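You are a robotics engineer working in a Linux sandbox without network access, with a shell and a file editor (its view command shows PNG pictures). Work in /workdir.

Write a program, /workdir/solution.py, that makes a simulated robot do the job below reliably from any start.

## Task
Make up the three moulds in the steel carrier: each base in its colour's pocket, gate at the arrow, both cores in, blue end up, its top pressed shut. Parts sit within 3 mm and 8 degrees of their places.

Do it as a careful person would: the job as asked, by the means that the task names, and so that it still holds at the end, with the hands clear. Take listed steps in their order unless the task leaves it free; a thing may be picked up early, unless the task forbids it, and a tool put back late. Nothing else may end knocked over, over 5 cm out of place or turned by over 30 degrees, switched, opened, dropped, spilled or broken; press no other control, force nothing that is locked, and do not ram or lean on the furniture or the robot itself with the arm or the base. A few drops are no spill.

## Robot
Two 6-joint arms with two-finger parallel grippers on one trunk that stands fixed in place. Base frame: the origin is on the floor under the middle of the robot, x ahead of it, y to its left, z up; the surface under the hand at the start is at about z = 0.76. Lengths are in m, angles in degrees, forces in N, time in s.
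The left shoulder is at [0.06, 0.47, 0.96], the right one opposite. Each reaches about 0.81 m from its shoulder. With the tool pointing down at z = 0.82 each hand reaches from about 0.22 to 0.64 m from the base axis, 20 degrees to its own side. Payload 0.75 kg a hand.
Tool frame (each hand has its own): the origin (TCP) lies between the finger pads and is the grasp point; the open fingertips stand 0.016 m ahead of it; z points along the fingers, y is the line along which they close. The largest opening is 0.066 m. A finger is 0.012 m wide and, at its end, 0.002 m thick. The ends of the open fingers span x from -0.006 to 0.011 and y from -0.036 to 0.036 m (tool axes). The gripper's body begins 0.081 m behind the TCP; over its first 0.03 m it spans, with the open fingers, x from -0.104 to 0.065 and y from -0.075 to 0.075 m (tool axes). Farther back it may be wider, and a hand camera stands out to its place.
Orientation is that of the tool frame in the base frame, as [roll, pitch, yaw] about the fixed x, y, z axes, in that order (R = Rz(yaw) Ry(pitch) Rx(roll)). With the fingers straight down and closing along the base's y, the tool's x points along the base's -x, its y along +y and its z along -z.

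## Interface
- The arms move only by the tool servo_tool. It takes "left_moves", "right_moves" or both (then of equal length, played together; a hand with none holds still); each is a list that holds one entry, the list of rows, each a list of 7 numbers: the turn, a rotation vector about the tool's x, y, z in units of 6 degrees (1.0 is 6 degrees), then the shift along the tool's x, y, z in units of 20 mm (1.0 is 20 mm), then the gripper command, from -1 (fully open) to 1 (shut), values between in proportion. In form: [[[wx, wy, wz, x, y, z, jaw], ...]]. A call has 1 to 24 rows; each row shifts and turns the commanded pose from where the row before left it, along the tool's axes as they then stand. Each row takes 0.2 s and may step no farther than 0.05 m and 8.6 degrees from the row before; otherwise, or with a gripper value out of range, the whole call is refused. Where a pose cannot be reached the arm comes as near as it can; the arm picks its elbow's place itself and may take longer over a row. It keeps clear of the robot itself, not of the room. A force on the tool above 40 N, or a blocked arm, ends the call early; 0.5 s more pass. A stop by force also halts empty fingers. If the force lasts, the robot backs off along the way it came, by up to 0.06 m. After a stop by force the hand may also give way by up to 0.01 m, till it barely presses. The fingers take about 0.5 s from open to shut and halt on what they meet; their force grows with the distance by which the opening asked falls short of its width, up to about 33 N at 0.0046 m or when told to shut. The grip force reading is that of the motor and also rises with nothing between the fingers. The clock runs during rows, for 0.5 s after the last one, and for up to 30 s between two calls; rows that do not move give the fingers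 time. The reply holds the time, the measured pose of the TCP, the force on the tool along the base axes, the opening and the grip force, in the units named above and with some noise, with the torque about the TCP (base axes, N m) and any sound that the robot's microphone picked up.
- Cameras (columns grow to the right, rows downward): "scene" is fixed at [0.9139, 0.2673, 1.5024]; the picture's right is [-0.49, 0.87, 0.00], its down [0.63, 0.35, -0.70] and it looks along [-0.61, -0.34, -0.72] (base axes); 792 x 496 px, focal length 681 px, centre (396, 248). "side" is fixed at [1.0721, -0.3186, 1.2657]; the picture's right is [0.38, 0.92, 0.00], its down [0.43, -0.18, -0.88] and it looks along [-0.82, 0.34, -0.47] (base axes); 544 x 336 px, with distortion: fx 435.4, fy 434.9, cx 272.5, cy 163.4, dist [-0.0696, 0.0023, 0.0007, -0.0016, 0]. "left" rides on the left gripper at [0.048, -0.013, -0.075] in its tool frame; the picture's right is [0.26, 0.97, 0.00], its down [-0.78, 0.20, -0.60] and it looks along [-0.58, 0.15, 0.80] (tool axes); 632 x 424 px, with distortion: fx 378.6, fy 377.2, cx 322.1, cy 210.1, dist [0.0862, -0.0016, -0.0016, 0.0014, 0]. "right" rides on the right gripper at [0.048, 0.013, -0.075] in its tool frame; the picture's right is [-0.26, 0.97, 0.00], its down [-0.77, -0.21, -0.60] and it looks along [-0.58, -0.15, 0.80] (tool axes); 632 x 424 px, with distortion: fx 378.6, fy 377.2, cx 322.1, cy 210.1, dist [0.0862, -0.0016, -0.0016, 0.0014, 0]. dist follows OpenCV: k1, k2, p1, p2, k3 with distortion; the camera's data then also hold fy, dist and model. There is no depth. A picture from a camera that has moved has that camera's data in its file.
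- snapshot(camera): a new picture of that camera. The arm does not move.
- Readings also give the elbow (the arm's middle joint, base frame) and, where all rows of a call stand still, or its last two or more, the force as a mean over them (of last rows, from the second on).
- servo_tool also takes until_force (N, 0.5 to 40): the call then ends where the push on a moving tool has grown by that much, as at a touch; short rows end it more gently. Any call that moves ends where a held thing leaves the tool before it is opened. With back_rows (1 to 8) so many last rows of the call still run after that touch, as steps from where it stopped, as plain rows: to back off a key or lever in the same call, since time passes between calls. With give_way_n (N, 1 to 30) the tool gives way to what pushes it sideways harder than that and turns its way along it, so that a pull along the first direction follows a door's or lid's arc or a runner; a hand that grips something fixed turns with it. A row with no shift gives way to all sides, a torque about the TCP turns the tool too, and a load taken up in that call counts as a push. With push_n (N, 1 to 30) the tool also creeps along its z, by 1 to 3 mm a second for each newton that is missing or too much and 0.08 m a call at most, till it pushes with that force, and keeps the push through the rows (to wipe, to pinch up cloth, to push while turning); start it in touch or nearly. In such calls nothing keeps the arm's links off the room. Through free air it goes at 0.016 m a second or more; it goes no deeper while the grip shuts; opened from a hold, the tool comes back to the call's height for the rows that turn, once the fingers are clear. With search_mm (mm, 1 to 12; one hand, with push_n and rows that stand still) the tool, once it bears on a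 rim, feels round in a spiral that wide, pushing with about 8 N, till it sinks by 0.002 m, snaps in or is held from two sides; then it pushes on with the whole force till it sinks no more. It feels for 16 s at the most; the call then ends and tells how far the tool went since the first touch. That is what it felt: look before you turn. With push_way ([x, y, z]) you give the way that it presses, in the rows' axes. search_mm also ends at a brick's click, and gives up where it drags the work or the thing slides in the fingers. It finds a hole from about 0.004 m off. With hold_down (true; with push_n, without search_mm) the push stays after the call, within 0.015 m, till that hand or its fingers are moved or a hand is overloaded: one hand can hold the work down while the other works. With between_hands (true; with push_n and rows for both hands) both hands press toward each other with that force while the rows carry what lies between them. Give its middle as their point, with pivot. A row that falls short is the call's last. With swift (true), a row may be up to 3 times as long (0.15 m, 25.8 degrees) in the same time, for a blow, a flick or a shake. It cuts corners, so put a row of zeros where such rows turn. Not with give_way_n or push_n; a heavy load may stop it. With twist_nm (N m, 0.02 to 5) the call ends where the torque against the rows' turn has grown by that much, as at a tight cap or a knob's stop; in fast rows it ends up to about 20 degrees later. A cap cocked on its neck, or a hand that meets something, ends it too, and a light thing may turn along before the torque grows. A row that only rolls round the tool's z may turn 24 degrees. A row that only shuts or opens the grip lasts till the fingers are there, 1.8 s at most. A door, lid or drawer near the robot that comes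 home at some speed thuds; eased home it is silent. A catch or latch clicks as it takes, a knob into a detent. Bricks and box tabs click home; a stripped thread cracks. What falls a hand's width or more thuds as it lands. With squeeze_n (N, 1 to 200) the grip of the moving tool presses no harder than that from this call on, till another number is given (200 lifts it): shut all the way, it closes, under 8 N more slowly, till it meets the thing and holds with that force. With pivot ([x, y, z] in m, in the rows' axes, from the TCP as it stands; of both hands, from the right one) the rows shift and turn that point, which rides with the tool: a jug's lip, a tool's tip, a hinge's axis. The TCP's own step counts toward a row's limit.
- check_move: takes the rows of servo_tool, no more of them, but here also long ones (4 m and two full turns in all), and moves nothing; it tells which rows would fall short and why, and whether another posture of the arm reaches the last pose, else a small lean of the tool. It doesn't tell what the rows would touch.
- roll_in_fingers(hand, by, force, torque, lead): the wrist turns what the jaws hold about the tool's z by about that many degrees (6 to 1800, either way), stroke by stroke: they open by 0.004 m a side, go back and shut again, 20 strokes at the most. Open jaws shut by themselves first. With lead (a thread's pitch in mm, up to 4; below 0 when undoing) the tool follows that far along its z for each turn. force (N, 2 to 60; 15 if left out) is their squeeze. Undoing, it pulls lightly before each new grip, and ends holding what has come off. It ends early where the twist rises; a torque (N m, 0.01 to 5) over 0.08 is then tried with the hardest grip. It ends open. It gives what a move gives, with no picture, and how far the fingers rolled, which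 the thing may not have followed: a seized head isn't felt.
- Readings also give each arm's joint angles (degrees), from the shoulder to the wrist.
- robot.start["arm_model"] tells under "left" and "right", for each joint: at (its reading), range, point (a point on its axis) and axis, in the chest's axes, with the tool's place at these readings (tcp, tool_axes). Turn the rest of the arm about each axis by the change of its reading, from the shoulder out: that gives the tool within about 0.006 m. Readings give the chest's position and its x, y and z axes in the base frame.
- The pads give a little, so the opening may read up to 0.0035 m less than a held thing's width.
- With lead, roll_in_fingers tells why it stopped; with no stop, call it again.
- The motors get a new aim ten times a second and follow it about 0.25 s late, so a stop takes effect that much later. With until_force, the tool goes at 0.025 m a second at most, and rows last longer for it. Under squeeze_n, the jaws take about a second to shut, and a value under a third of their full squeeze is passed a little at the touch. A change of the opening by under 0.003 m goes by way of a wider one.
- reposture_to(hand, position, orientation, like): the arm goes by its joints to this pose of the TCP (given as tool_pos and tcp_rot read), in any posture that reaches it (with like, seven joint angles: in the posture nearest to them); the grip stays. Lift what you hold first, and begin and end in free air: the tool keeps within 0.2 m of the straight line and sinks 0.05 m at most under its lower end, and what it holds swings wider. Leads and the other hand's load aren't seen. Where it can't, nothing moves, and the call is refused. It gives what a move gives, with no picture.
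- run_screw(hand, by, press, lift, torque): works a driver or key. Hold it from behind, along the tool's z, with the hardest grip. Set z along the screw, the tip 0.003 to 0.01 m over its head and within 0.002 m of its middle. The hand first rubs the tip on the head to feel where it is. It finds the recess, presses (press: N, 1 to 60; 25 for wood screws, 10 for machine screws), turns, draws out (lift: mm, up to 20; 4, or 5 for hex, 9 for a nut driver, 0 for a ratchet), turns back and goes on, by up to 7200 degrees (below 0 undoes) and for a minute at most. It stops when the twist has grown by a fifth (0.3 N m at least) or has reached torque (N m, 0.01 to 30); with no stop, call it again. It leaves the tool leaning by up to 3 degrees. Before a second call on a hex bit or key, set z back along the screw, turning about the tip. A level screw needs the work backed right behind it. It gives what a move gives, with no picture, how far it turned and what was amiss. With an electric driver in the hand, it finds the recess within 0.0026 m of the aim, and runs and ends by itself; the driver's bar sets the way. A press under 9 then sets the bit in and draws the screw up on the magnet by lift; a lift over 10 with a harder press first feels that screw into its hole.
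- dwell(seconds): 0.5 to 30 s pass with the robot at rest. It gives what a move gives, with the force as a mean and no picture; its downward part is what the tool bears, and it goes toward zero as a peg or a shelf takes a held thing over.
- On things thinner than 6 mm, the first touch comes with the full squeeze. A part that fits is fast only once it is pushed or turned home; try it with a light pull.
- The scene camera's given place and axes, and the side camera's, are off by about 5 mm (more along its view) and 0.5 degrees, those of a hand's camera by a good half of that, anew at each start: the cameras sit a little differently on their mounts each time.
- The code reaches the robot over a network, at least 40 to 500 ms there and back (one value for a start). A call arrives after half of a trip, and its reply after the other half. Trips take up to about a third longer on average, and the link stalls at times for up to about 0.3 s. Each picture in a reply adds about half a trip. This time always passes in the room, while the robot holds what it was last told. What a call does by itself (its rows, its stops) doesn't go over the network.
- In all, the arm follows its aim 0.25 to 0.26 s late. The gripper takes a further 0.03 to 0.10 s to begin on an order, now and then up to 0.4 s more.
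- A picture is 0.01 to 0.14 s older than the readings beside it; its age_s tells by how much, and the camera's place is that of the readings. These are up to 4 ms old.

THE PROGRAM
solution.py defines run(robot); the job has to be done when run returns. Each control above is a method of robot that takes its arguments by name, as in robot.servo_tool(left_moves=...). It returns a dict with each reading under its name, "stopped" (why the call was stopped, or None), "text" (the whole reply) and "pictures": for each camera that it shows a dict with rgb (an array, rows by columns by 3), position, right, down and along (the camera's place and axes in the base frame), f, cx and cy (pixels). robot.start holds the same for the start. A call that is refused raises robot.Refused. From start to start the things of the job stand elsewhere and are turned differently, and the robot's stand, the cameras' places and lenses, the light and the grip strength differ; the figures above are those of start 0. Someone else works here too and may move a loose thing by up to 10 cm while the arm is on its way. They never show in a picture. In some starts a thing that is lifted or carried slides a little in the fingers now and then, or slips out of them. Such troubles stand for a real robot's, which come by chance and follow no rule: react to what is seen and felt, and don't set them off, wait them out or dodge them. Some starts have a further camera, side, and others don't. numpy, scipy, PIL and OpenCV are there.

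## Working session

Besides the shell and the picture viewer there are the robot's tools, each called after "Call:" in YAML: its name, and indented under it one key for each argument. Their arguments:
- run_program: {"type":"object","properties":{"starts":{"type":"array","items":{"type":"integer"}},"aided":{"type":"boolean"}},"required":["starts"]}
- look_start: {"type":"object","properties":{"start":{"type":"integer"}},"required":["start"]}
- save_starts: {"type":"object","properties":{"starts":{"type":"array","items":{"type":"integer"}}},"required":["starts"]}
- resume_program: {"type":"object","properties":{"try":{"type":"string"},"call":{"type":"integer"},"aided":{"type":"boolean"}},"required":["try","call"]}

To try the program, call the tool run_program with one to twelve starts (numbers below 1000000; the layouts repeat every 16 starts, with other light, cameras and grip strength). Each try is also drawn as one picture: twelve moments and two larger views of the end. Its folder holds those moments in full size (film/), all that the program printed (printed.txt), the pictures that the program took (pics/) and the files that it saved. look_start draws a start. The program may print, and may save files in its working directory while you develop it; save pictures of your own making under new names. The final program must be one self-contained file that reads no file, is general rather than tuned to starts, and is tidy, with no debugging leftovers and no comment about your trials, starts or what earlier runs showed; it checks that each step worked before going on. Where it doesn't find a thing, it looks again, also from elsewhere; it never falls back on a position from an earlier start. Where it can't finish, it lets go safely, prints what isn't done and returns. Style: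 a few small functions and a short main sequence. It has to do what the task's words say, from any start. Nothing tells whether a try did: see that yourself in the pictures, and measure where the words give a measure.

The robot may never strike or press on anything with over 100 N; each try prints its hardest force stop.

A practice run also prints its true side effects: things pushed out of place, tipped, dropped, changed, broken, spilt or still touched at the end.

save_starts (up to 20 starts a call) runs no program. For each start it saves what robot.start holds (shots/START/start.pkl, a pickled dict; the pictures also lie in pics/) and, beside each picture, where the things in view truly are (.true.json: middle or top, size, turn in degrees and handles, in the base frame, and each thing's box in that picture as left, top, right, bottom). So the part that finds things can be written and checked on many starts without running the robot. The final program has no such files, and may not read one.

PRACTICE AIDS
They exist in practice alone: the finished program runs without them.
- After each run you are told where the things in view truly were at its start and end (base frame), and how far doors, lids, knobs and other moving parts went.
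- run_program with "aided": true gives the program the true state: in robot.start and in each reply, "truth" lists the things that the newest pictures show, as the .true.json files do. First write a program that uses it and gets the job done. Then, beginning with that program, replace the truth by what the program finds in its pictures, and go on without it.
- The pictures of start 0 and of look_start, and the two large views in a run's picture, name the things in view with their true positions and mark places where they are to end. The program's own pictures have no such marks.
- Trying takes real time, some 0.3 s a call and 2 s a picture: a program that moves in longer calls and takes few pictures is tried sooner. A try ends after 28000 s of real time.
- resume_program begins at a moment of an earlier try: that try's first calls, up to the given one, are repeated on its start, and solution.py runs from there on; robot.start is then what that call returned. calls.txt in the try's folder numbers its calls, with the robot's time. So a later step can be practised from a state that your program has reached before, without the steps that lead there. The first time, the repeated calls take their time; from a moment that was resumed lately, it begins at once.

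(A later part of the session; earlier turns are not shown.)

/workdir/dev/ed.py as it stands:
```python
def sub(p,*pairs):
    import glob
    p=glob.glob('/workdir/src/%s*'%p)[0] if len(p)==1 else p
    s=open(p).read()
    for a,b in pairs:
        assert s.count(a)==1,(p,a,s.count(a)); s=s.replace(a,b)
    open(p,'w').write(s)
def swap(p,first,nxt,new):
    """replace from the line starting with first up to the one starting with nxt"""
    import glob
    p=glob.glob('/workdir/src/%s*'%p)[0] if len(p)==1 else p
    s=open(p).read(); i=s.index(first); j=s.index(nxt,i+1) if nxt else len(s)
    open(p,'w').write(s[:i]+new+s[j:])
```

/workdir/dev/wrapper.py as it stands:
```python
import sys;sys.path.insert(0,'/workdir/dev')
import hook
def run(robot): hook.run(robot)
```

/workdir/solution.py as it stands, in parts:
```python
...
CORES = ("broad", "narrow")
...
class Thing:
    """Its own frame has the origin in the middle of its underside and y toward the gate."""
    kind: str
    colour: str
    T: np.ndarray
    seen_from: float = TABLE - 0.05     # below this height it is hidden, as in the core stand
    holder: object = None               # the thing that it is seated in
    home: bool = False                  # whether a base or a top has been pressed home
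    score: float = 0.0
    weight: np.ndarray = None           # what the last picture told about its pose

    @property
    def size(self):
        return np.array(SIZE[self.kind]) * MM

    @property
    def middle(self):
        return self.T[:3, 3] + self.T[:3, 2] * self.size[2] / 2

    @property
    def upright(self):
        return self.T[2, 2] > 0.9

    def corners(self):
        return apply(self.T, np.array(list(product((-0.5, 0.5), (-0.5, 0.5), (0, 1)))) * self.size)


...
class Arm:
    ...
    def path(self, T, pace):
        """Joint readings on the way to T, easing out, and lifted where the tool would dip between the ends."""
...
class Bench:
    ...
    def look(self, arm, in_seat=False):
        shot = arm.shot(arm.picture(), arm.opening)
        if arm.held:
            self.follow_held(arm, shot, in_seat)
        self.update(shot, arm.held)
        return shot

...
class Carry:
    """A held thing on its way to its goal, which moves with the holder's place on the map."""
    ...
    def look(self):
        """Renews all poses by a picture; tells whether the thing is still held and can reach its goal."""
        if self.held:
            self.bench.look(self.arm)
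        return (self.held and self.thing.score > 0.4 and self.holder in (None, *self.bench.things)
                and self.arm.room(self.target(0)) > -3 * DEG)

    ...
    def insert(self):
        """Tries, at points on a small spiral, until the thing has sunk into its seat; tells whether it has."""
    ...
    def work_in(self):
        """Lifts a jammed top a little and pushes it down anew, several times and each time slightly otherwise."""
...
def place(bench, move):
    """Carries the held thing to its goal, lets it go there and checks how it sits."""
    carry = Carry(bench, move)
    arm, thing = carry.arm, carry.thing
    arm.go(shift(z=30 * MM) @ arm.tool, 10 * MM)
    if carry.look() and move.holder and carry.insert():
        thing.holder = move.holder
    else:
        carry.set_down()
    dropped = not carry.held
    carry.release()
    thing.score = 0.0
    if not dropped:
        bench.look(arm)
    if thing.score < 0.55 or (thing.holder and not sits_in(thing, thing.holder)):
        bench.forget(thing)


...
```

Call:
run_program:
  starts: [108,109,110,111,112,113,114,115,116,117,118,119]

```text
start 108: the program ran to its end; ended at 1141 s after 649 calls; force stops 0; side effects: none; picture: runs/028_start108/film.png
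truly, at the start (base frame, m): steel mould carrier middle [0.448, 0.18, 0.767], turned -93.0 degrees; pink mould base middle [0.329, 0.196, 0.774], turned -83.0 degrees; broad blue-tipped core middle [0.476, -0.025, 0.781], turned -90.0 degrees; narrow blue-tipped core middle [0.406, -0.019, 0.776], turned 46.0 degrees; brown mould base middle [0.321, 0.11, 0.774], turned 158.0 degrees; broad blue-tipped core middle [0.403, 0.032, 0.776], turned -84.0 degrees; narrow blue-tipped core middle [0.436, -0.065, 0.781], turned -90.0 degrees; purple mould base middle [0.341, 0.276, 0.774], turned -77.0 degrees; broad blue-tipped core middle [0.476, -0.105, 0.781], turned -90.0 degrees; narrow blue-tipped core middle [0.329, -0.031, 0.776], turned -114.0 degrees; pink mould top middle [0.352, -0.267, 0.77], turned 89.0 degrees; brown mould top middle [0.317, 0.018, 0.77], turned -92.0 degrees; purple mould top middle [0.326, -0.102, 0.77], turned -103.0 degrees; core stand middle [0.456, -0.065, 0.767], turned -90.0 degrees; bench scale tare button middle [0.584, -0.175, 0.779], slid to -0.0 (shut 0.0, open 0.002); rubber stamp middle [0.59, -0.29, 0.796], turned -84.0 degrees
truly, at the end (base frame, m): steel mould carrier middle [0.448, 0.18, 0.767], turned -93.0 degrees; pink mould base middle [0.448, 0.254, 0.78], turned -94.0 degrees; broad blue-tipped core middle [0.447, 0.107, 0.79], turned 87.0 degrees; narrow blue-tipped core middle [0.43, 0.181, 0.79], turned 87.0 degrees; brown mould base middle [0.444, 0.18, 0.78], turned -93.0 degrees; broad blue-tipped core middle [0.454, 0.254, 0.79], turned 87.0 degrees; narrow blue-tipped core middle [0.425, 0.108, 0.79], turned -93.0 degrees; purple mould base middle [0.441, 0.107, 0.78], turned -93.0 degrees; broad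 blue-tipped core middle [0.451, 0.179, 0.79], turned 87.0 degrees; narrow blue-tipped core middle [0.433, 0.255, 0.79], turned 86.0 degrees; pink mould top middle [0.448, 0.254, 0.802], turned -94.0 degrees; brown mould top middle [0.444, 0.18, 0.802], turned -94.0 degrees; purple mould top middle [0.441, 0.107, 0.802], turned -94.0 degrees; power switch middle [0.545, 0.522, 0.964], turned to 90.0 degrees (shut 0.0, open 90.0); emergency stop middle [0.555, 0.513, 1.057], slid to 0.0 (shut 0.0, open 0.007); rubber stamp middle [0.59, -0.29, 0.796], turned -84.0 degrees
truly, parts that move: bench scale tare button slides from 0 (shut) to 2 (open) mm: -0 at the start, -0 to -0 on the way, -0 at the end; power switch turns from 0 (shut) to 90 (open) degrees: 90 at the start, 90 to 90 on the way, 90 at the end; emergency stop slides from 0 (shut) to 7 (open) mm: 0 at the start, 0 to 0 on the way, 0 at the end
All three moulds are made up.

start 109: the program ran to its end; ended at 845 s after 647 calls; force stops 0; side effects: none; picture: runs/028_start109/film.png
truly, at the start (base frame, m): steel mould carrier middle [0.399, 0.126, 0.767], turned -93.0 degrees; pink mould base middle [0.279, 0.189, 0.774], turned -89.0 degrees; broad blue-tipped core middle [0.426, -0.075, 0.781], turned -90.0 degrees; narrow blue-tipped core middle [0.386, -0.075, 0.781], turned -90.0 degrees; brown mould base middle [0.284, 0.052, 0.774], turned -76.0 degrees; broad blue-tipped core middle [0.47, -0.059, 0.776], turned -98.0 degrees; narrow blue-tipped core middle [0.359, -0.02, 0.776], turned -134.0 degrees; purple mould base middle [0.319, 0.362, 0.774], turned -108.0 degrees; broad blue-tipped core middle [0.472, -0.116, 0.776], turned -74.0 degrees; narrow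 blue-tipped core middle [0.315, -0.157, 0.776], turned 96.0 degrees; pink mould top middle [0.299, -0.25, 0.77], turned -102.0 degrees; brown mould top middle [0.275, -0.042, 0.77], turned -85.0 degrees; purple mould top middle [0.318, -0.107, 0.77], turned -91.0 degrees; core stand middle [0.406, -0.115, 0.767], turned -90.0 degrees; bench scale tare button middle [0.534, -0.225, 0.779], slid to -0.0 (shut 0.0, open 0.002); talc tin lid middle [0.545, 0.2, 0.778], turned -90.0 degrees
truly, at the end (base frame, m): steel mould carrier middle [0.399, 0.126, 0.767], turned -93.0 degrees; pink mould base middle [0.398, 0.199, 0.78], turned -93.0 degrees; broad blue-tipped core middle [0.404, 0.199, 0.79], turned 87.0 degrees; narrow blue-tipped core middle [0.376, 0.054, 0.79], turned -93.0 degrees; brown mould base middle [0.394, 0.126, 0.78], turned -93.0 degrees; broad blue-tipped core middle [0.397, 0.052, 0.79], turned -93.0 degrees; narrow blue-tipped core middle [0.379, 0.126, 0.79], turned -93.0 degrees; purple mould base middle [0.39, 0.053, 0.78], turned -93.0 degrees; broad blue-tipped core middle [0.4, 0.125, 0.79], turned -93.0 degrees; narrow blue-tipped core middle [0.384, 0.2, 0.79], turned 87.0 degrees; pink mould top middle [0.398, 0.199, 0.802], turned -93.0 degrees; brown mould top middle [0.394, 0.126, 0.802], turned -93.0 degrees; purple mould top middle [0.39, 0.053, 0.802], turned -93.0 degrees; rubber stamp middle [0.54, -0.34, 0.796], turned -84.0 degrees; core stand middle [0.405, -0.115, 0.767], turned -89.0 degrees; bench scale tare button middle [0.534, -0.225, 0.779], slid to -0.0 (shut 0.0, open 0.002)
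truly, parts that move: bench scale tare button slides from 0 (shut) to 2 (open) mm: -0 at the start, -0 to -0 on the way, -0 at the end
All three moulds are made up.

start 110: the program ran to its end; ended at 1240 s after 748 calls; force stops 0; side effects: none; picture: runs/028_start110/film.png
truly, at the start (base frame, m): steel mould carrier middle [0.458, 0.136, 0.767], turned -88.0 degrees; pink mould base middle [0.338, 0.19, 0.774], turned 11.0 degrees; broad blue-tipped core middle [0.466, -0.032, 0.781], turned -89.0 degrees; narrow blue-tipped core middle [0.426, -0.032, 0.781], turned -89.0 degrees; brown mould base middle [0.335, 0.095, 0.774], turned -99.0 degrees; broad blue-tipped core middle [0.514, -0.048, 0.776], turned -20.0 degrees; narrow blue-tipped core middle [0.426, -0.072, 0.781], turned -89.0 degrees; purple mould base middle [0.458, 0.357, 0.774], turned -73.0 degrees; broad blue-tipped core middle [0.511, -0.194, 0.776], turned -149.0 degrees; narrow blue-tipped core middle [0.474, -0.172, 0.776], turned -108.0 degrees; pink mould top middle [0.423, -0.227, 0.77], turned -84.0 degrees; brown mould top middle [0.356, 0.023, 0.77], turned -84.0 degrees; purple mould top middle [0.357, -0.102, 0.77], turned 4.0 degrees; core stand middle [0.446, -0.072, 0.767], turned -89.0 degrees; wax ring middle [0.591, 0.09, 0.767], turned -104.0 degrees; wax ring middle [0.596, 0.131, 0.767], turned -82.0 degrees
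truly, at the end (base frame, m): steel mould carrier middle [0.458, 0.136, 0.767], turned -88.0 degrees; pink mould base middle [0.452, 0.211, 0.78], turned -89.0 degrees; broad blue-tipped core middle [0.461, 0.136, 0.79], turned -89.0 degrees; narrow blue-tipped core middle [0.437, 0.21, 0.79], turned 92.0 degrees; brown mould base middle [0.454, 0.137, 0.78], turned -89.0 degrees; broad blue-tipped core middle [0.462, 0.062, 0.79], turned -89.0 degrees; narrow blue-tipped core middle [0.441, 0.061, 0.79], turned -88.0 degrees; purple mould base middle [0.456, 0.062, 0.78], turned -89.0 degrees; broad blue-tipped core middle [0.458, 0.21, 0.79], turned 91.0 degrees; narrow blue-tipped core middle [0.439, 0.136, 0.79], turned -88.0 degrees; pink mould top middle [0.452, 0.211, 0.802], turned -90.0 degrees; brown mould top middle [0.454, 0.137, 0.802], turned -89.0 degrees; purple mould top middle [0.456, 0.062, 0.802], turned -89.0 degrees; rubber stamp middle [0.59, -0.29, 0.796], turned -84.0 degrees; core stand middle [0.445, -0.072, 0.767], turned -89.0 degrees; talc tin lid middle [0.595, 0.25, 0.778], turned -90.0 degrees
truly, parts that move: bench scale tare button slides from 0 (shut) to 2 (open) mm: -0 at the start, -0 to -0 on the way, -0 at the end
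All three moulds are made up.

start 111: the program ran to its end; ended at 1199 s after 699 calls; force stops 0; side effects: none; picture: runs/028_start111/film.png
truly, at the start (base frame, m): steel mould carrier middle [0.503, 0.205, 0.767], turned -94.0 degrees; pink mould base middle [0.383, 0.267, 0.774], turned -83.0 degrees; broad blue-tipped core middle [0.564, 0.052, 0.776], turned 42.0 degrees; narrow blue-tipped core middle [0.38, 0.036, 0.776], turned 157.0 degrees; brown mould base middle [0.381, 0.157, 0.774], turned -95.0 degrees; broad blue-tipped core middle [0.526, -0.015, 0.781], turned -90.0 degrees; narrow blue-tipped core middle [0.349, 0.036, 0.776], turned -7.0 degrees; purple mould base middle [0.442, 0.406, 0.774], turned 91.0 degrees; broad blue-tipped core middle [0.53, -0.122, 0.776], turned -32.0 degrees; narrow blue-tipped core middle [0.536, -0.175, 0.776], turned -89.0 degrees; pink mould top middle [0.399, -0.14, 0.77], turned -97.0 degrees; brown mould top middle [0.394, 0.09, 0.77], turned -94.0 degrees; purple mould top middle [0.379, -0.031, 0.77], turned -86.0 degrees; core stand middle [0.506, -0.015, 0.767], turned -90.0 degrees; bench scale tare button middle [0.634, -0.125, 0.779], slid to -0.0 (shut 0.0, open 0.002); wax ring middle [0.641, 0.14, 0.767], turned -104.0 degrees
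truly, at the end (base frame, m): steel mould carrier middle [0.503, 0.205, 0.767], turned -94.0 degrees; pink mould base middle [0.504, 0.278, 0.78], turned -94.0 degrees; broad blue-tipped core middle [0.504, 0.204, 0.79], turned -94.0 degrees; narrow blue-tipped core middle [0.479, 0.131, 0.79], turned -93.0 degrees; brown mould base middle [0.498, 0.204, 0.78], turned -94.0 degrees; broad blue-tipped core middle [0.51, 0.278, 0.79], turned -94.0 degrees; narrow blue-tipped core middle [0.483, 0.206, 0.79], turned -93.0 degrees; purple mould base middle [0.493, 0.131, 0.78], turned -94.0 degrees; broad blue-tipped core middle [0.499, 0.13, 0.79], turned -93.0 degrees; narrow blue-tipped core middle [0.488, 0.279, 0.79], turned 86.0 degrees; pink mould top middle [0.504, 0.278, 0.802], turned -93.0 degrees; brown mould top middle [0.498, 0.204, 0.802], turned -93.0 degrees; purple mould top middle [0.493, 0.131, 0.802], turned -93.0 degrees; power switch middle [0.595, 0.572, 0.964], turned to 90.0 degrees (shut 0.0, open 90.0); emergency stop middle [0.605, 0.563, 1.057], slid to 0.0 (shut 0.0, open 0.007); talc tin lid middle [0.645, 0.3, 0.778], turned -90.0 degrees
truly, parts that move: bench scale tare button slides from 0 (shut) to 2 (open) mm: -0 at the start, -0 to -0 on the way, -0 at the end; power switch turns from 0 (shut) to 90 (open) degrees: 90 at the start, 90 to 90 on the way, 90 at the end; emergency stop slides from 0 (shut) to 7 (open) mm: 0 at the start, 0 to 0 on the way, 0 at the end
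All three moulds are made up.

start 112: the program ran to its end; ended at 1085 s after 801 calls; force stops 0; side effects: none; picture: runs/028_start112/film.png
truly, at the start (base frame, m): steel mould carrier middle [0.496, 0.126, 0.767], turned -89.0 degrees; pink mould base middle [0.379, 0.142, 0.774], turned 63.0 degrees; broad blue-tipped core middle [0.526, -0.075, 0.781], turned -90.0 degrees; narrow blue-tipped core middle [0.486, -0.075, 0.781], turned -90.0 degrees; brown mould base middle [0.386, 0.068, 0.774], turned -90.0 degrees; broad blue-tipped core middle [0.569, -0.142, 0.776], turned 137.0 degrees; narrow blue-tipped core middle [0.486, -0.115, 0.781], turned -90.0 degrees; purple mould base middle [0.389, 0.263, 0.774], turned -100.0 degrees; broad blue-tipped core middle [0.535, -0.303, 0.776], turned -128.0 degrees; narrow blue-tipped core middle [0.44, -0.047, 0.776], turned -11.0 degrees; pink mould top middle [0.459, -0.266, 0.77], turned -105.0 degrees; brown mould top middle [0.374, -0.028, 0.77], turned 20.0 degrees; purple mould top middle [0.382, -0.122, 0.77], turned -94.0 degrees; core stand middle [0.506, -0.115, 0.767], turned -90.0 degrees; wax ring middle [0.646, 0.081, 0.767], turned -82.0 degrees; wax ring middle [0.641, 0.04, 0.767], turned -104.0 degrees
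truly, at the end (base frame, m): steel mould carrier middle [0.496, 0.126, 0.767], turned -89.0 degrees; pink mould base middle [0.49, 0.201, 0.78], turned -89.0 degrees; broad blue-tipped core middle [0.499, 0.053, 0.79], turned 91.0 degrees; narrow blue-tipped core middle [0.478, 0.053, 0.79], turned 90.0 degrees; brown mould base middle [0.491, 0.127, 0.78], turned -89.0 degrees; broad blue-tipped core middle [0.497, 0.127, 0.79], turned 91.0 degrees; narrow blue-tipped core middle [0.475, 0.2, 0.79], turned 91.0 degrees; purple mould base middle [0.492, 0.053, 0.78], turned -89.0 degrees; broad blue-tipped core middle [0.496, 0.2, 0.79], turned -89.0 degrees; narrow blue-tipped core middle [0.476, 0.127, 0.79], turned 91.0 degrees; pink mould top middle [0.49, 0.201, 0.802], turned -89.0 degrees; brown mould top middle [0.491, 0.127, 0.802], turned -89.0 degrees; purple mould top middle [0.492, 0.053, 0.802], turned -90.0 degrees; core stand middle [0.504, -0.116, 0.767], turned -89.0 degrees; rubber stamp middle [0.64, -0.34, 0.796], turned -84.0 degrees; bench scale tare button middle [0.634, -0.225, 0.779], slid to -0.0 (shut 0.0, open 0.002)
truly, parts that move: bench scale tare button slides from 0 (shut) to 2 (open) mm: -0 at the start, -0 to -0 on the way, -0 at the end
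All three moulds are made up.

start 113: the program ran to its end; ended at 1057 s after 734 calls; force stops 0; side effects: none; picture: runs/028_start113/film.png
truly, at the start (base frame, m): steel mould carrier middle [0.443, 0.195, 0.767], turned -89.0 degrees; pink mould base middle [0.332, 0.181, 0.774], turned -90.0 degrees; broad blue-tipped core middle [0.505, 0.026, 0.776], turned -139.0 degrees; narrow blue-tipped core middle [0.294, -0.037, 0.776], turned 83.0 degrees; brown mould base middle [0.324, 0.11, 0.774], turned -94.0 degrees; broad blue-tipped core middle [0.476, -0.065, 0.781], turned -90.0 degrees; narrow blue-tipped core middle [0.436, -0.065, 0.781], turned -90.0 degrees; purple mould base middle [0.441, 0.365, 0.774], turned 55.0 degrees; broad blue-tipped core middle [0.519, -0.171, 0.776], turned 24.0 degrees; narrow blue-tipped core middle [0.457, -0.185, 0.776], turned 120.0 degrees; pink mould top middle [0.391, -0.195, 0.77], turned 117.0 degrees; brown mould top middle [0.318, 0.041, 0.77], turned 80.0 degrees; purple mould top middle [0.428, 0.043, 0.77], turned -90.0 degrees; core stand middle [0.456, -0.065, 0.767], turned -90.0 degrees; bench scale tare button middle [0.584, -0.175, 0.779], slid to -0.0 (shut 0.0, open 0.002); rubber stamp middle [0.59, -0.29, 0.796], turned -84.0 degrees
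truly, at the end (base frame, m): steel mould carrier middle [0.443, 0.195, 0.767], turned -89.0 degrees; pink mould base middle [0.437, 0.27, 0.78], turned -89.0 degrees; broad blue-tipped core middle [0.446, 0.122, 0.79], turned -89.0 degrees; narrow blue-tipped core middle [0.423, 0.195, 0.79], turned -89.0 degrees; brown mould base middle [0.439, 0.196, 0.78], turned -89.0 degrees; broad blue-tipped core middle [0.445, 0.196, 0.79], turned 91.0 degrees; narrow blue-tipped core middle [0.422, 0.269, 0.79], turned -90.0 degrees; purple mould base middle [0.44, 0.122, 0.78], turned -89.0 degrees; broad blue-tipped core middle [0.443, 0.27, 0.79], turned -89.0 degrees; narrow blue-tipped core middle [0.425, 0.121, 0.79], turned -89.0 degrees; pink mould top middle [0.437, 0.27, 0.802], turned -89.0 degrees; brown mould top middle [0.439, 0.196, 0.802], turned -89.0 degrees; purple mould top middle [0.44, 0.122, 0.802], turned -89.0 degrees; rubber stamp middle [0.59, -0.29, 0.796], turned -84.0 degrees; talc tin lid middle [0.595, 0.25, 0.778], turned -90.0 degrees; core stand middle [0.456, -0.065, 0.767], turned -90.0 degrees
truly, parts that move: bench scale tare button slides from 0 (shut) to 2 (open) mm: -0 at the start, -0 to -0 on the way, -0 at the end
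All three moulds are made up.

start 114: the program ran to its end; ended at 997 s after 673 calls; force stops 0; side effects: none; picture: runs/028_start114/film.png
truly, at the start (base frame, m): steel mould carrier middle [0.407, 0.102, 0.767], turned 83.0 degrees; pink mould base middle [0.267, 0.152, 0.774], turned -74.0 degrees; broad blue-tipped core middle [0.447, -0.074, 0.781], turned -95.0 degrees; narrow blue-tipped core middle [0.351, -0.055, 0.776], turned 48.0 degrees; brown mould base middle [0.289, 0.067, 0.774], turned -84.0 degrees; broad blue-tipped core middle [0.444, -0.114, 0.781], turned -95.0 degrees; narrow blue-tipped core middle [0.344, -0.145, 0.776], turned 98.0 degrees; purple mould base middle [0.27, 0.251, 0.774], turned 79.0 degrees; broad blue-tipped core middle [0.39, -0.234, 0.776], turned 48.0 degrees; narrow blue-tipped core middle [0.346, -0.197, 0.776], turned 174.0 degrees; pink mould top middle [0.286, -0.214, 0.77], turned 1.0 degrees; brown mould top middle [0.277, -0.031, 0.77], turned -81.0 degrees; purple mould top middle [0.264, -0.112, 0.77], turned -99.0 degrees; bench scale tare button middle [0.534, -0.225, 0.779], slid to -0.0 (shut 0.0, open 0.002); rubber stamp middle [0.54, -0.34, 0.796], turned -84.0 degrees; wax ring middle [0.541, 0.04, 0.767], turned -104.0 degrees
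truly, at the end (base frame, m): steel mould carrier middle [0.407, 0.102, 0.767], turned 83.0 degrees; pink mould base middle [0.402, 0.029, 0.78], turned 83.0 degrees; broad blue-tipped core middle [0.405, 0.103, 0.79], turned -98.0 degrees; narrow blue-tipped core middle [0.435, 0.173, 0.79], turned -97.0 degrees; brown mould base middle [0.411, 0.102, 0.78], turned 83.0 degrees; broad blue-tipped core middle [0.396, 0.03, 0.79], turned -97.0 degrees; narrow blue-tipped core middle [0.425, 0.1, 0.79], turned -96.0 degrees; purple mould base middle [0.42, 0.175, 0.78], turned 83.0 degrees; broad blue-tipped core middle [0.414, 0.175, 0.79], turned -96.0 degrees; narrow blue-tipped core middle [0.417, 0.027, 0.79], turned -97.0 degrees; pink mould top middle [0.402, 0.029, 0.802], turned 83.0 degrees; brown mould top middle [0.411, 0.102, 0.802], turned 82.0 degrees; purple mould top middle [0.42, 0.175, 0.802], turned 83.0 degrees; emergency stop middle [0.505, 0.463, 1.057], slid to 0.0 (shut 0.0, open 0.007); rubber stamp middle [0.54, -0.34, 0.796], turned -84.0 degrees; core stand middle [0.423, -0.113, 0.767], turned -95.0 degrees
truly, parts that move: bench scale tare button slides from 0 (shut) to 2 (open) mm: -0 at the start, -0 to -0 on the way, -0 at the end; emergency stop slides from 0 (shut) to 7 (open) mm: 0 at the start, 0 to 0 on the way, 0 at the end
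All three moulds are made up.

start 115: the program ran to its end; ended at 1328 s after 846 calls; force stops 0; side effects: none; picture: runs/028_start115/film.png
truly, at the start (base frame, m): steel mould carrier middle [0.422, 0.131, 0.767], turned -91.0 degrees; pink mould base middle [0.324, 0.158, 0.774], turned 165.0 degrees; broad blue-tipped core middle [0.426, -0.075, 0.781], turned -90.0 degrees; narrow blue-tipped core middle [0.386, -0.075, 0.781], turned -90.0 degrees; brown mould base middle [0.319, 0.01, 0.774], turned -77.0 degrees; broad blue-tipped core middle [0.471, -0.088, 0.776], turned -71.0 degrees; narrow blue-tipped core middle [0.317, -0.066, 0.776], turned -75.0 degrees; purple mould base middle [0.279, 0.327, 0.774], turned -62.0 degrees; broad blue-tipped core middle [0.414, -0.229, 0.776], turned -79.0 degrees; narrow blue-tipped core middle [0.455, -0.22, 0.776], turned 156.0 degrees; pink mould top middle [0.289, -0.234, 0.77], turned 121.0 degrees; brown mould top middle [0.239, -0.024, 0.77], turned 8.0 degrees; purple mould top middle [0.306, -0.146, 0.77], turned -81.0 degrees; wax ring middle [0.546, 0.081, 0.767], turned -82.0 degrees; wax ring middle [0.541, 0.04, 0.767], turned -104.0 degrees; core stand middle [0.406, -0.115, 0.767], turned -90.0 degrees
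truly, at the end (base frame, m): steel mould carrier middle [0.422, 0.131, 0.767], turned -91.0 degrees; pink mould base middle [0.419, 0.205, 0.78], turned -90.0 degrees; broad blue-tipped core middle [0.423, 0.132, 0.79], turned -91.0 degrees; narrow blue-tipped core middle [0.402, 0.058, 0.79], turned -90.0 degrees; brown mould base middle [0.417, 0.132, 0.78], turned -91.0 degrees; broad blue-tipped core middle [0.423, 0.058, 0.79], turned 90.0 degrees; narrow blue-tipped core middle [0.404, 0.205, 0.79], turned 89.0 degrees; purple mould base middle [0.417, 0.058, 0.78], turned -91.0 degrees; broad blue-tipped core middle [0.425, 0.204, 0.79], turned -91.0 degrees; narrow blue-tipped core middle [0.402, 0.132, 0.79], turned -90.0 degrees; pink mould top middle [0.419, 0.205, 0.802], turned -90.0 degrees; brown mould top middle [0.417, 0.132, 0.802], turned -91.0 degrees; purple mould top middle [0.417, 0.058, 0.802], turned -91.0 degrees; rubber stamp middle [0.54, -0.34, 0.796], turned -84.0 degrees; core stand middle [0.406, -0.114, 0.767], turned -89.0 degrees; bench scale tare button middle [0.534, -0.225, 0.779], slid to -0.0 (shut 0.0, open 0.002)
truly, parts that move: bench scale tare button slides from 0 (shut) to 2 (open) mm: -0 at the start, -0 to -0 on the way, -0 at the end
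All three moulds are made up.

start 116: the program ran to its end; ended at 1256 s after 679 calls; force stops 0; side effects: none; picture: runs/028_start116/film.png
truly, at the start (base frame, m): steel mould carrier middle [0.455, 0.178, 0.767], turned -92.0 degrees; pink mould base middle [0.313, 0.22, 0.774], turned -86.0 degrees; broad blue-tipped core middle [0.476, -0.025, 0.781], turned -90.0 degrees; narrow blue-tipped core middle [0.49, 0.031, 0.776], turned -95.0 degrees; brown mould base middle [0.317, 0.113, 0.774], turned -10.0 degrees; broad blue-tipped core middle [0.519, -0.061, 0.776], turned -11.0 degrees; narrow blue-tipped core middle [0.436, -0.065, 0.781], turned -90.0 degrees; purple mould base middle [0.398, 0.367, 0.774], turned -94.0 degrees; broad blue-tipped core middle [0.442, -0.178, 0.776], turned 45.0 degrees; narrow blue-tipped core middle [0.373, -0.072, 0.776], turned -70.0 degrees; pink mould top middle [0.352, -0.176, 0.77], turned 42.0 degrees; brown mould top middle [0.328, 0.018, 0.77], turned -95.0 degrees; purple mould top middle [0.315, -0.086, 0.77], turned -96.0 degrees; core stand middle [0.456, -0.065, 0.767], turned -90.0 degrees; emergency stop middle [0.555, 0.513, 1.057], slid to 0.0 (shut 0.0, open 0.007); power switch middle [0.545, 0.522, 0.964], turned to 90.0 degrees (shut 0.0, open 90.0)
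truly, at the end (base frame, m): steel mould carrier middle [0.455, 0.178, 0.767], turned -92.0 degrees; pink mould base middle [0.453, 0.252, 0.78], turned -92.0 degrees; broad blue-tipped core middle [0.459, 0.252, 0.79], turned 89.0 degrees; narrow blue-tipped core middle [0.434, 0.104, 0.79], turned -92.0 degrees; brown mould base middle [0.451, 0.178, 0.78], turned -92.0 degrees; broad blue-tipped core middle [0.455, 0.104, 0.79], turned 88.0 degrees; narrow blue-tipped core middle [0.438, 0.253, 0.79], turned 88.0 degrees; purple mould base middle [0.449, 0.104, 0.78], turned -92.0 degrees; broad blue-tipped core middle [0.457, 0.178, 0.79], turned -92.0 degrees; narrow blue-tipped core middle [0.436, 0.178, 0.79], turned -92.0 degrees; pink mould top middle [0.453, 0.252, 0.802], turned -92.0 degrees; brown mould top middle [0.451, 0.178, 0.802], turned -92.0 degrees; purple mould top middle [0.449, 0.104, 0.802], turned -92.0 degrees; power switch middle [0.545, 0.522, 0.964], turned to 90.0 degrees (shut 0.0, open 90.0); emergency stop middle [0.555, 0.513, 1.057], slid to 0.0 (shut 0.0, open 0.007); rubber stamp middle [0.59, -0.29, 0.796], turned -84.0 degrees
truly, parts that move: emergency stop slides from 0 (shut) to 7 (open) mm: 0 at the start, 0 to 0 on the way, 0 at the end; power switch turns from 0 (shut) to 90 (open) degrees: 90 at the start, 90 to 90 on the way, 90 at the end; bench scale tare button slides from 0 (shut) to 2 (open) mm: -0 at the start, -0 to -0 on the way, -0 at the end
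All three moulds are made up.

start 117: the program ran to its end; ended at 1395 s after 898 calls; force stops 0; side effects: none; picture: runs/028_start117/film.png
truly, at the start (base frame, m): steel mould carrier middle [0.457, 0.038, 0.767], turned -98.0 degrees; pink mould base middle [0.326, 0.109, 0.774], turned 87.0 degrees; broad blue-tipped core middle [0.476, -0.125, 0.781], turned -90.0 degrees; narrow blue-tipped core middle [0.377, -0.133, 0.776], turned -146.0 degrees; brown mould base middle [0.332, 0.025, 0.774], turned -101.0 degrees; broad blue-tipped core middle [0.519, -0.126, 0.776], turned 108.0 degrees; narrow blue-tipped core middle [0.436, -0.165, 0.781], turned -90.0 degrees; purple mould base middle [0.375, 0.222, 0.774], turned 128.0 degrees; broad blue-tipped core middle [0.519, -0.205, 0.776], turned 167.0 degrees; narrow blue-tipped core middle [0.39, -0.196, 0.776], turned 29.0 degrees; pink mould top middle [0.416, -0.317, 0.77], turned 60.0 degrees; brown mould top middle [0.341, -0.066, 0.77], turned -18.0 degrees; purple mould top middle [0.316, -0.18, 0.77], turned -87.0 degrees; core stand middle [0.456, -0.165, 0.767], turned -90.0 degrees; bench scale tare button middle [0.584, -0.275, 0.779], slid to -0.0 (shut 0.0, open 0.002); rubber stamp middle [0.59, -0.39, 0.796], turned -84.0 degrees
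truly, at the end (base frame, m): steel mould carrier middle [0.456, 0.039, 0.767], turned -98.0 degrees; pink mould base middle [0.462, 0.113, 0.78], turned -98.0 degrees; broad blue-tipped core middle [0.448, -0.033, 0.79], turned -98.0 degrees; narrow blue-tipped core middle [0.437, 0.043, 0.79], turned -98.0 degrees; brown mould base middle [0.451, 0.041, 0.78], turned -98.0 degrees; broad blue-tipped core middle [0.457, 0.04, 0.79], turned -98.0 degrees; narrow blue-tipped core middle [0.427, -0.03, 0.79], turned -98.0 degrees; purple mould base middle [0.442, -0.033, 0.78], turned -98.0 degrees; broad blue-tipped core middle [0.468, 0.112, 0.79], turned -98.0 degrees; narrow blue-tipped core middle [0.447, 0.115, 0.79], turned 82.0 degrees; pink mould top middle [0.462, 0.113, 0.802], turned -98.0 degrees; brown mould top middle [0.451, 0.041, 0.802], turned -99.0 degrees; purple mould top middle [0.442, -0.033, 0.802], turned -98.0 degrees; core stand middle [0.456, -0.166, 0.767], turned -90.0 degrees; bench scale tare button middle [0.584, -0.275, 0.779], slid to -0.0 (shut 0.0, open 0.002); rubber stamp middle [0.59, -0.39, 0.796], turned -84.0 degrees
truly, parts that move: bench scale tare button slides from 0 (shut) to 2 (open) mm: -0 at the start, -0 to -0 on the way, -0 at the end
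All three moulds are made up.

start 118: the program ran to its end; ended at 1038 s after 757 calls; force stops 0; side effects: none; picture: runs/028_start118/film.png
truly, at the start (base frame, m): steel mould carrier middle [0.45, 0.081, 0.767], turned -85.0 degrees; pink mould base middle [0.335, 0.168, 0.774], turned -95.0 degrees; broad blue-tipped core middle [0.476, -0.075, 0.781], turned -90.0 degrees; narrow blue-tipped core middle [0.396, -0.08, 0.776], turned 153.0 degrees; brown mould base middle [0.325, 0.072, 0.774], turned -94.0 degrees; broad blue-tipped core middle [0.513, -0.125, 0.776], turned 27.0 degrees; narrow blue-tipped core middle [0.436, -0.115, 0.781], turned -90.0 degrees; purple mould base middle [0.431, 0.307, 0.774], turned -73.0 degrees; broad blue-tipped core middle [0.489, -0.239, 0.776], turned -118.0 degrees; narrow blue-tipped core middle [0.38, -0.179, 0.776], turned 54.0 degrees; pink mould top middle [0.351, -0.261, 0.77], turned -88.0 degrees; brown mould top middle [0.323, -0.012, 0.77], turned -76.0 degrees; purple mould top middle [0.313, -0.095, 0.77], turned -92.0 degrees; core stand middle [0.456, -0.115, 0.767], turned -90.0 degrees; bench scale tare button middle [0.584, -0.225, 0.779], slid to -0.0 (shut 0.0, open 0.002); wax ring middle [0.596, 0.081, 0.767], turned -82.0 degrees
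truly, at the end (base frame, m): steel mould carrier middle [0.45, 0.08, 0.767], turned -85.0 degrees; pink mould base middle [0.439, 0.154, 0.78], turned -85.0 degrees; broad blue-tipped core middle [0.458, 0.006, 0.79], turned -85.0 degrees; narrow blue-tipped core middle [0.431, 0.079, 0.79], turned 95.0 degrees; brown mould base middle [0.445, 0.08, 0.78], turned -85.0 degrees; broad blue-tipped core middle [0.452, 0.081, 0.79], turned 95.0 degrees; narrow blue-tipped core middle [0.437, 0.004, 0.79], turned -85.0 degrees; purple mould base middle [0.452, 0.006, 0.78], turned -85.0 degrees; broad blue-tipped core middle [0.445, 0.154, 0.79], turned 95.0 degrees; narrow blue-tipped core middle [0.424, 0.152, 0.79], turned -85.0 degrees; pink mould top middle [0.439, 0.154, 0.802], turned -85.0 degrees; brown mould top middle [0.445, 0.08, 0.802], turned -85.0 degrees; purple mould top middle [0.452, 0.006, 0.802], turned -84.0 degrees; power switch middle [0.545, 0.472, 0.964], turned to 90.0 degrees (shut 0.0, open 90.0); emergency stop middle [0.555, 0.463, 1.057], slid to 0.0 (shut 0.0, open 0.007); core stand middle [0.454, -0.117, 0.767], turned -90.0 degrees
truly, parts that move: bench scale tare button slides from 0 (shut) to 2 (open) mm: -0 at the start, -0 to -0 on the way, -0 at the end; power switch turns from 0 (shut) to 90 (open) degrees: 90 at the start, 90 to 90 on the way, 90 at the end; emergency stop slides from 0 (shut) to 7 (open) mm: 0 at the start, 0 to 0 on the way, 0 at the end
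All three moulds are made up.

start 119: the program ran to its end; ended at 1084 s after 767 calls; force stops 0; side effects: none; picture: runs/028_start119/film.png
truly, at the start (base frame, m): steel mould carrier middle [0.442, 0.149, 0.767], turned -93.0 degrees; pink mould base middle [0.329, 0.234, 0.774], turned -106.0 degrees; broad blue-tipped core middle [0.46, 0.006, 0.776], turned 101.0 degrees; narrow blue-tipped core middle [0.436, -0.025, 0.781], turned -90.0 degrees; brown mould base middle [0.318, 0.109, 0.774], turned -97.0 degrees; broad blue-tipped core middle [0.52, -0.068, 0.776], turned -150.0 degrees; narrow blue-tipped core middle [0.436, -0.065, 0.781], turned -90.0 degrees; purple mould base middle [0.36, 0.328, 0.774], turned 74.0 degrees; broad blue-tipped core middle [0.497, -0.163, 0.776], turned -154.0 degrees; narrow blue-tipped core middle [0.321, -0.166, 0.776], turned 67.0 degrees; pink mould top middle [0.373, -0.237, 0.77], turned -178.0 degrees; brown mould top middle [0.331, 0.027, 0.77], turned -92.0 degrees; purple mould top middle [0.312, -0.09, 0.77], turned -89.0 degrees; core stand middle [0.456, -0.065, 0.767], turned -90.0 degrees; wax ring middle [0.591, 0.09, 0.767], turned -104.0 degrees; wax ring middle [0.596, 0.131, 0.767], turned -82.0 degrees
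truly, at the end (base frame, m): steel mould carrier middle [0.442, 0.149, 0.767], turned -93.0 degrees; pink mould base middle [0.442, 0.222, 0.78], turned -93.0 degrees; broad blue-tipped core middle [0.444, 0.148, 0.79], turned 87.0 degrees; narrow blue-tipped core middle [0.427, 0.223, 0.79], turned 86.0 degrees; brown mould base middle [0.438, 0.148, 0.78], turned -93.0 degrees; broad blue-tipped core middle [0.44, 0.074, 0.79], turned -93.0 degrees; narrow blue-tipped core middle [0.418, 0.075, 0.79], turned -93.0 degrees; purple mould base middle [0.434, 0.075, 0.78], turned -93.0 degrees; broad blue-tipped core middle [0.449, 0.222, 0.79], turned 87.0 degrees; narrow blue-tipped core middle [0.423, 0.149, 0.79], turned -93.0 degrees; pink mould top middle [0.442, 0.222, 0.802], turned -93.0 degrees; brown mould top middle [0.438, 0.148, 0.802], turned -93.0 degrees; purple mould top middle [0.434, 0.075, 0.802], turned -94.0 degrees; power switch middle [0.545, 0.522, 0.964], turned to 90.0 degrees (shut 0.0, open 90.0); emergency stop middle [0.555, 0.513, 1.057], slid to 0.0 (shut 0.0, open 0.007); rubber stamp middle [0.59, -0.29, 0.796], turned -84.0 degrees
truly, parts that move: power switch turns from 0 (shut) to 90 (open) degrees: 90 at the start, 90 to 90 on the way, 90 at the end; emergency stop slides from 0 (shut) to 7 (open) mm: 0 at the start, 0 to 0 on the way, 0 at the end; bench scale tare button slides from 0 (shut) to 2 (open) mm: -0 at the start, -0 to -0 on the way, -0 at the end; top unit drawer slides from 0 (shut) to 370 (open) mm: -0 at the start, -0 to -0 on the way, -0 at the end
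All three moulds are made up.
```

```bash
cd /workdir; cp solution.py /tmp/sol_028.py; cp solution.py dev/sol_028.py; ls runs/028_start117 runs/028_start117/film | head -40; head -c 600 runs/028_start117/printed.txt
```

```text
runs/028_start117:
calls.txt
film
film.png
pics
printed.txt
solution.py

runs/028_start117/film:
00_0s.png
01_48s.png
02_109s.png
03_154s.png
04_238s.png
05_331s.png
06_503s.png
07_696s.png
08_862s.png
09_1008s.png
10_1241s.png
11_1395s.png
All three moulds are made up.
```

View /workdir/runs/028_start117/film.png

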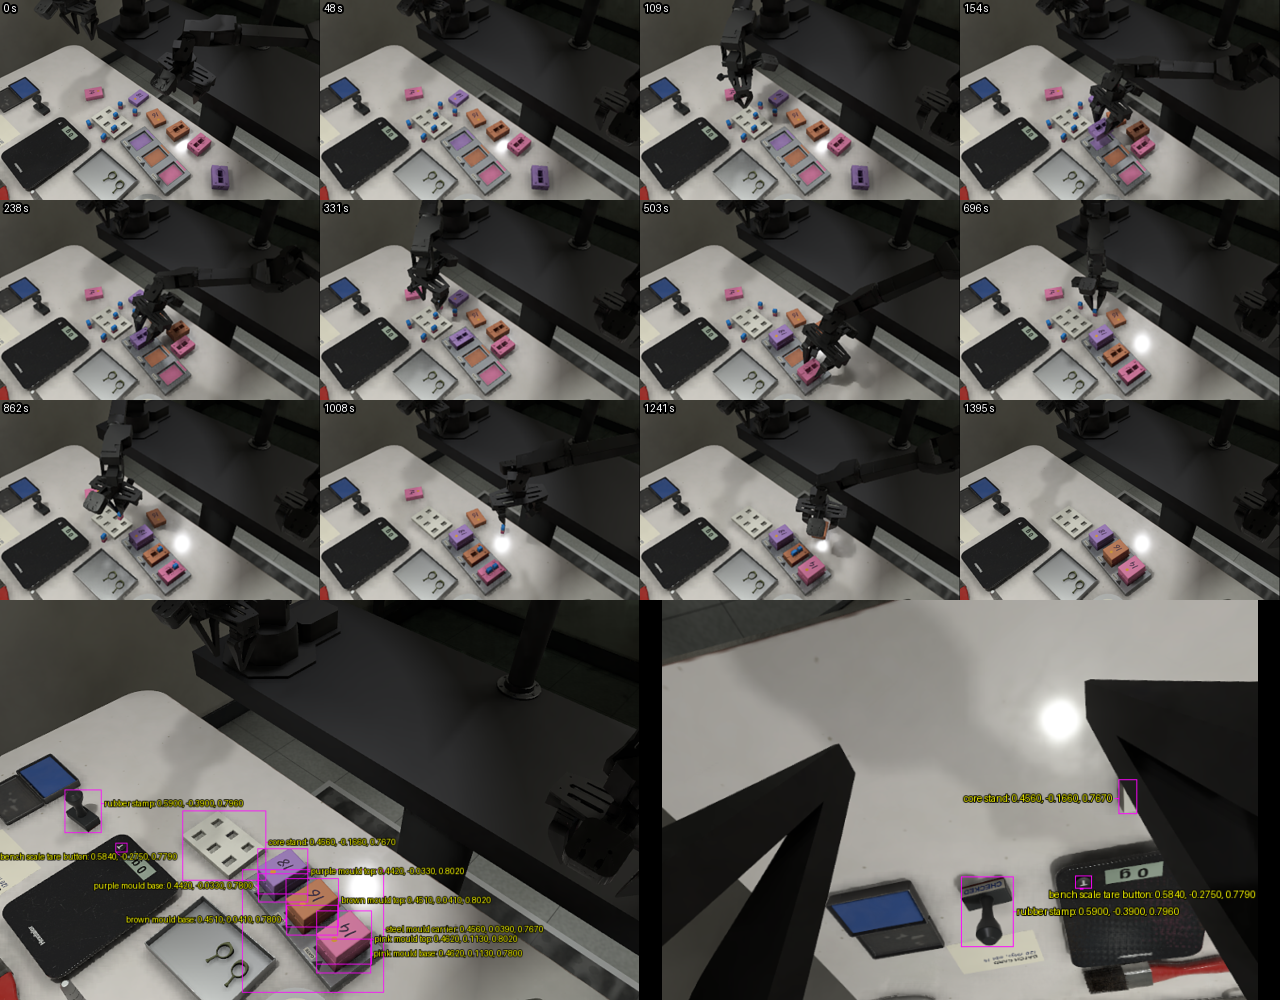

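```bash
cd /workdir; python3 - <<'EOF'
import sys; sys.path.insert(0,'dev')
from ed import *
sub('2',('''    @property
    def size(self):
''','''    def __str__(self):
        return f"{self.kind} core" if self.kind in CORES else f"{self.colour} {self.kind}"

    @property
    def size(self):
'''))
sub('7',('''    if not dropped:
        bench.look(arm)
''','''    if dropped:
        print(f"The {thing} slipped out of the fingers and has to be found again.")
    else:
        bench.look(arm)
'''),
('''        carry = Carry(bench, move)
        carry.work_in()
''','''        print(f"The {top} stands too high and is seated anew.")
        carry = Carry(bench, move)
        carry.work_in()
'''))
EOF
cp dev/wrapper.py solution.py; cat dev/ins.py | head -30
```

```text
import glob,re,sys
for f in sorted(glob.glob('/workdir/runs/'+sys.argv[1]+'*/log.txt')):
    cur=None;out=[];prev=''
    for l in open(f):
        if ' MOVE ' in l and 'NO MOVE' not in l:
            m=re.match(r'\s*(\d+) MOVE (\w+) (\S+) .*-> (\w+)',l); cur=m.group(3)[:2] if m.group(4)!='spot' else None
            out.append('|'+cur+m.group(2)[0] if cur else '.')
        if ' go ' in l: prev=l
        if cur and ' miss ' in l and 'contact' in prev:
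            v=[float(x) for x in re.search(r'\[(.*?)\]',l).group(1).split()]
            out.append('%.0f'%v[5])
        for w,s in (('NOT PICKED','NP'),('NOT PLACED','NPL'),('LOST','LOST'),('STOP','STOP'),('NOTE','SD'),('Error','ERR'),('SEARCH','s')):
            if w in l: out.append(s)
    print(f.split('/')[-2][4:],' '.join(out).replace('-0','0').replace('s s s s','S4')[:420])
```

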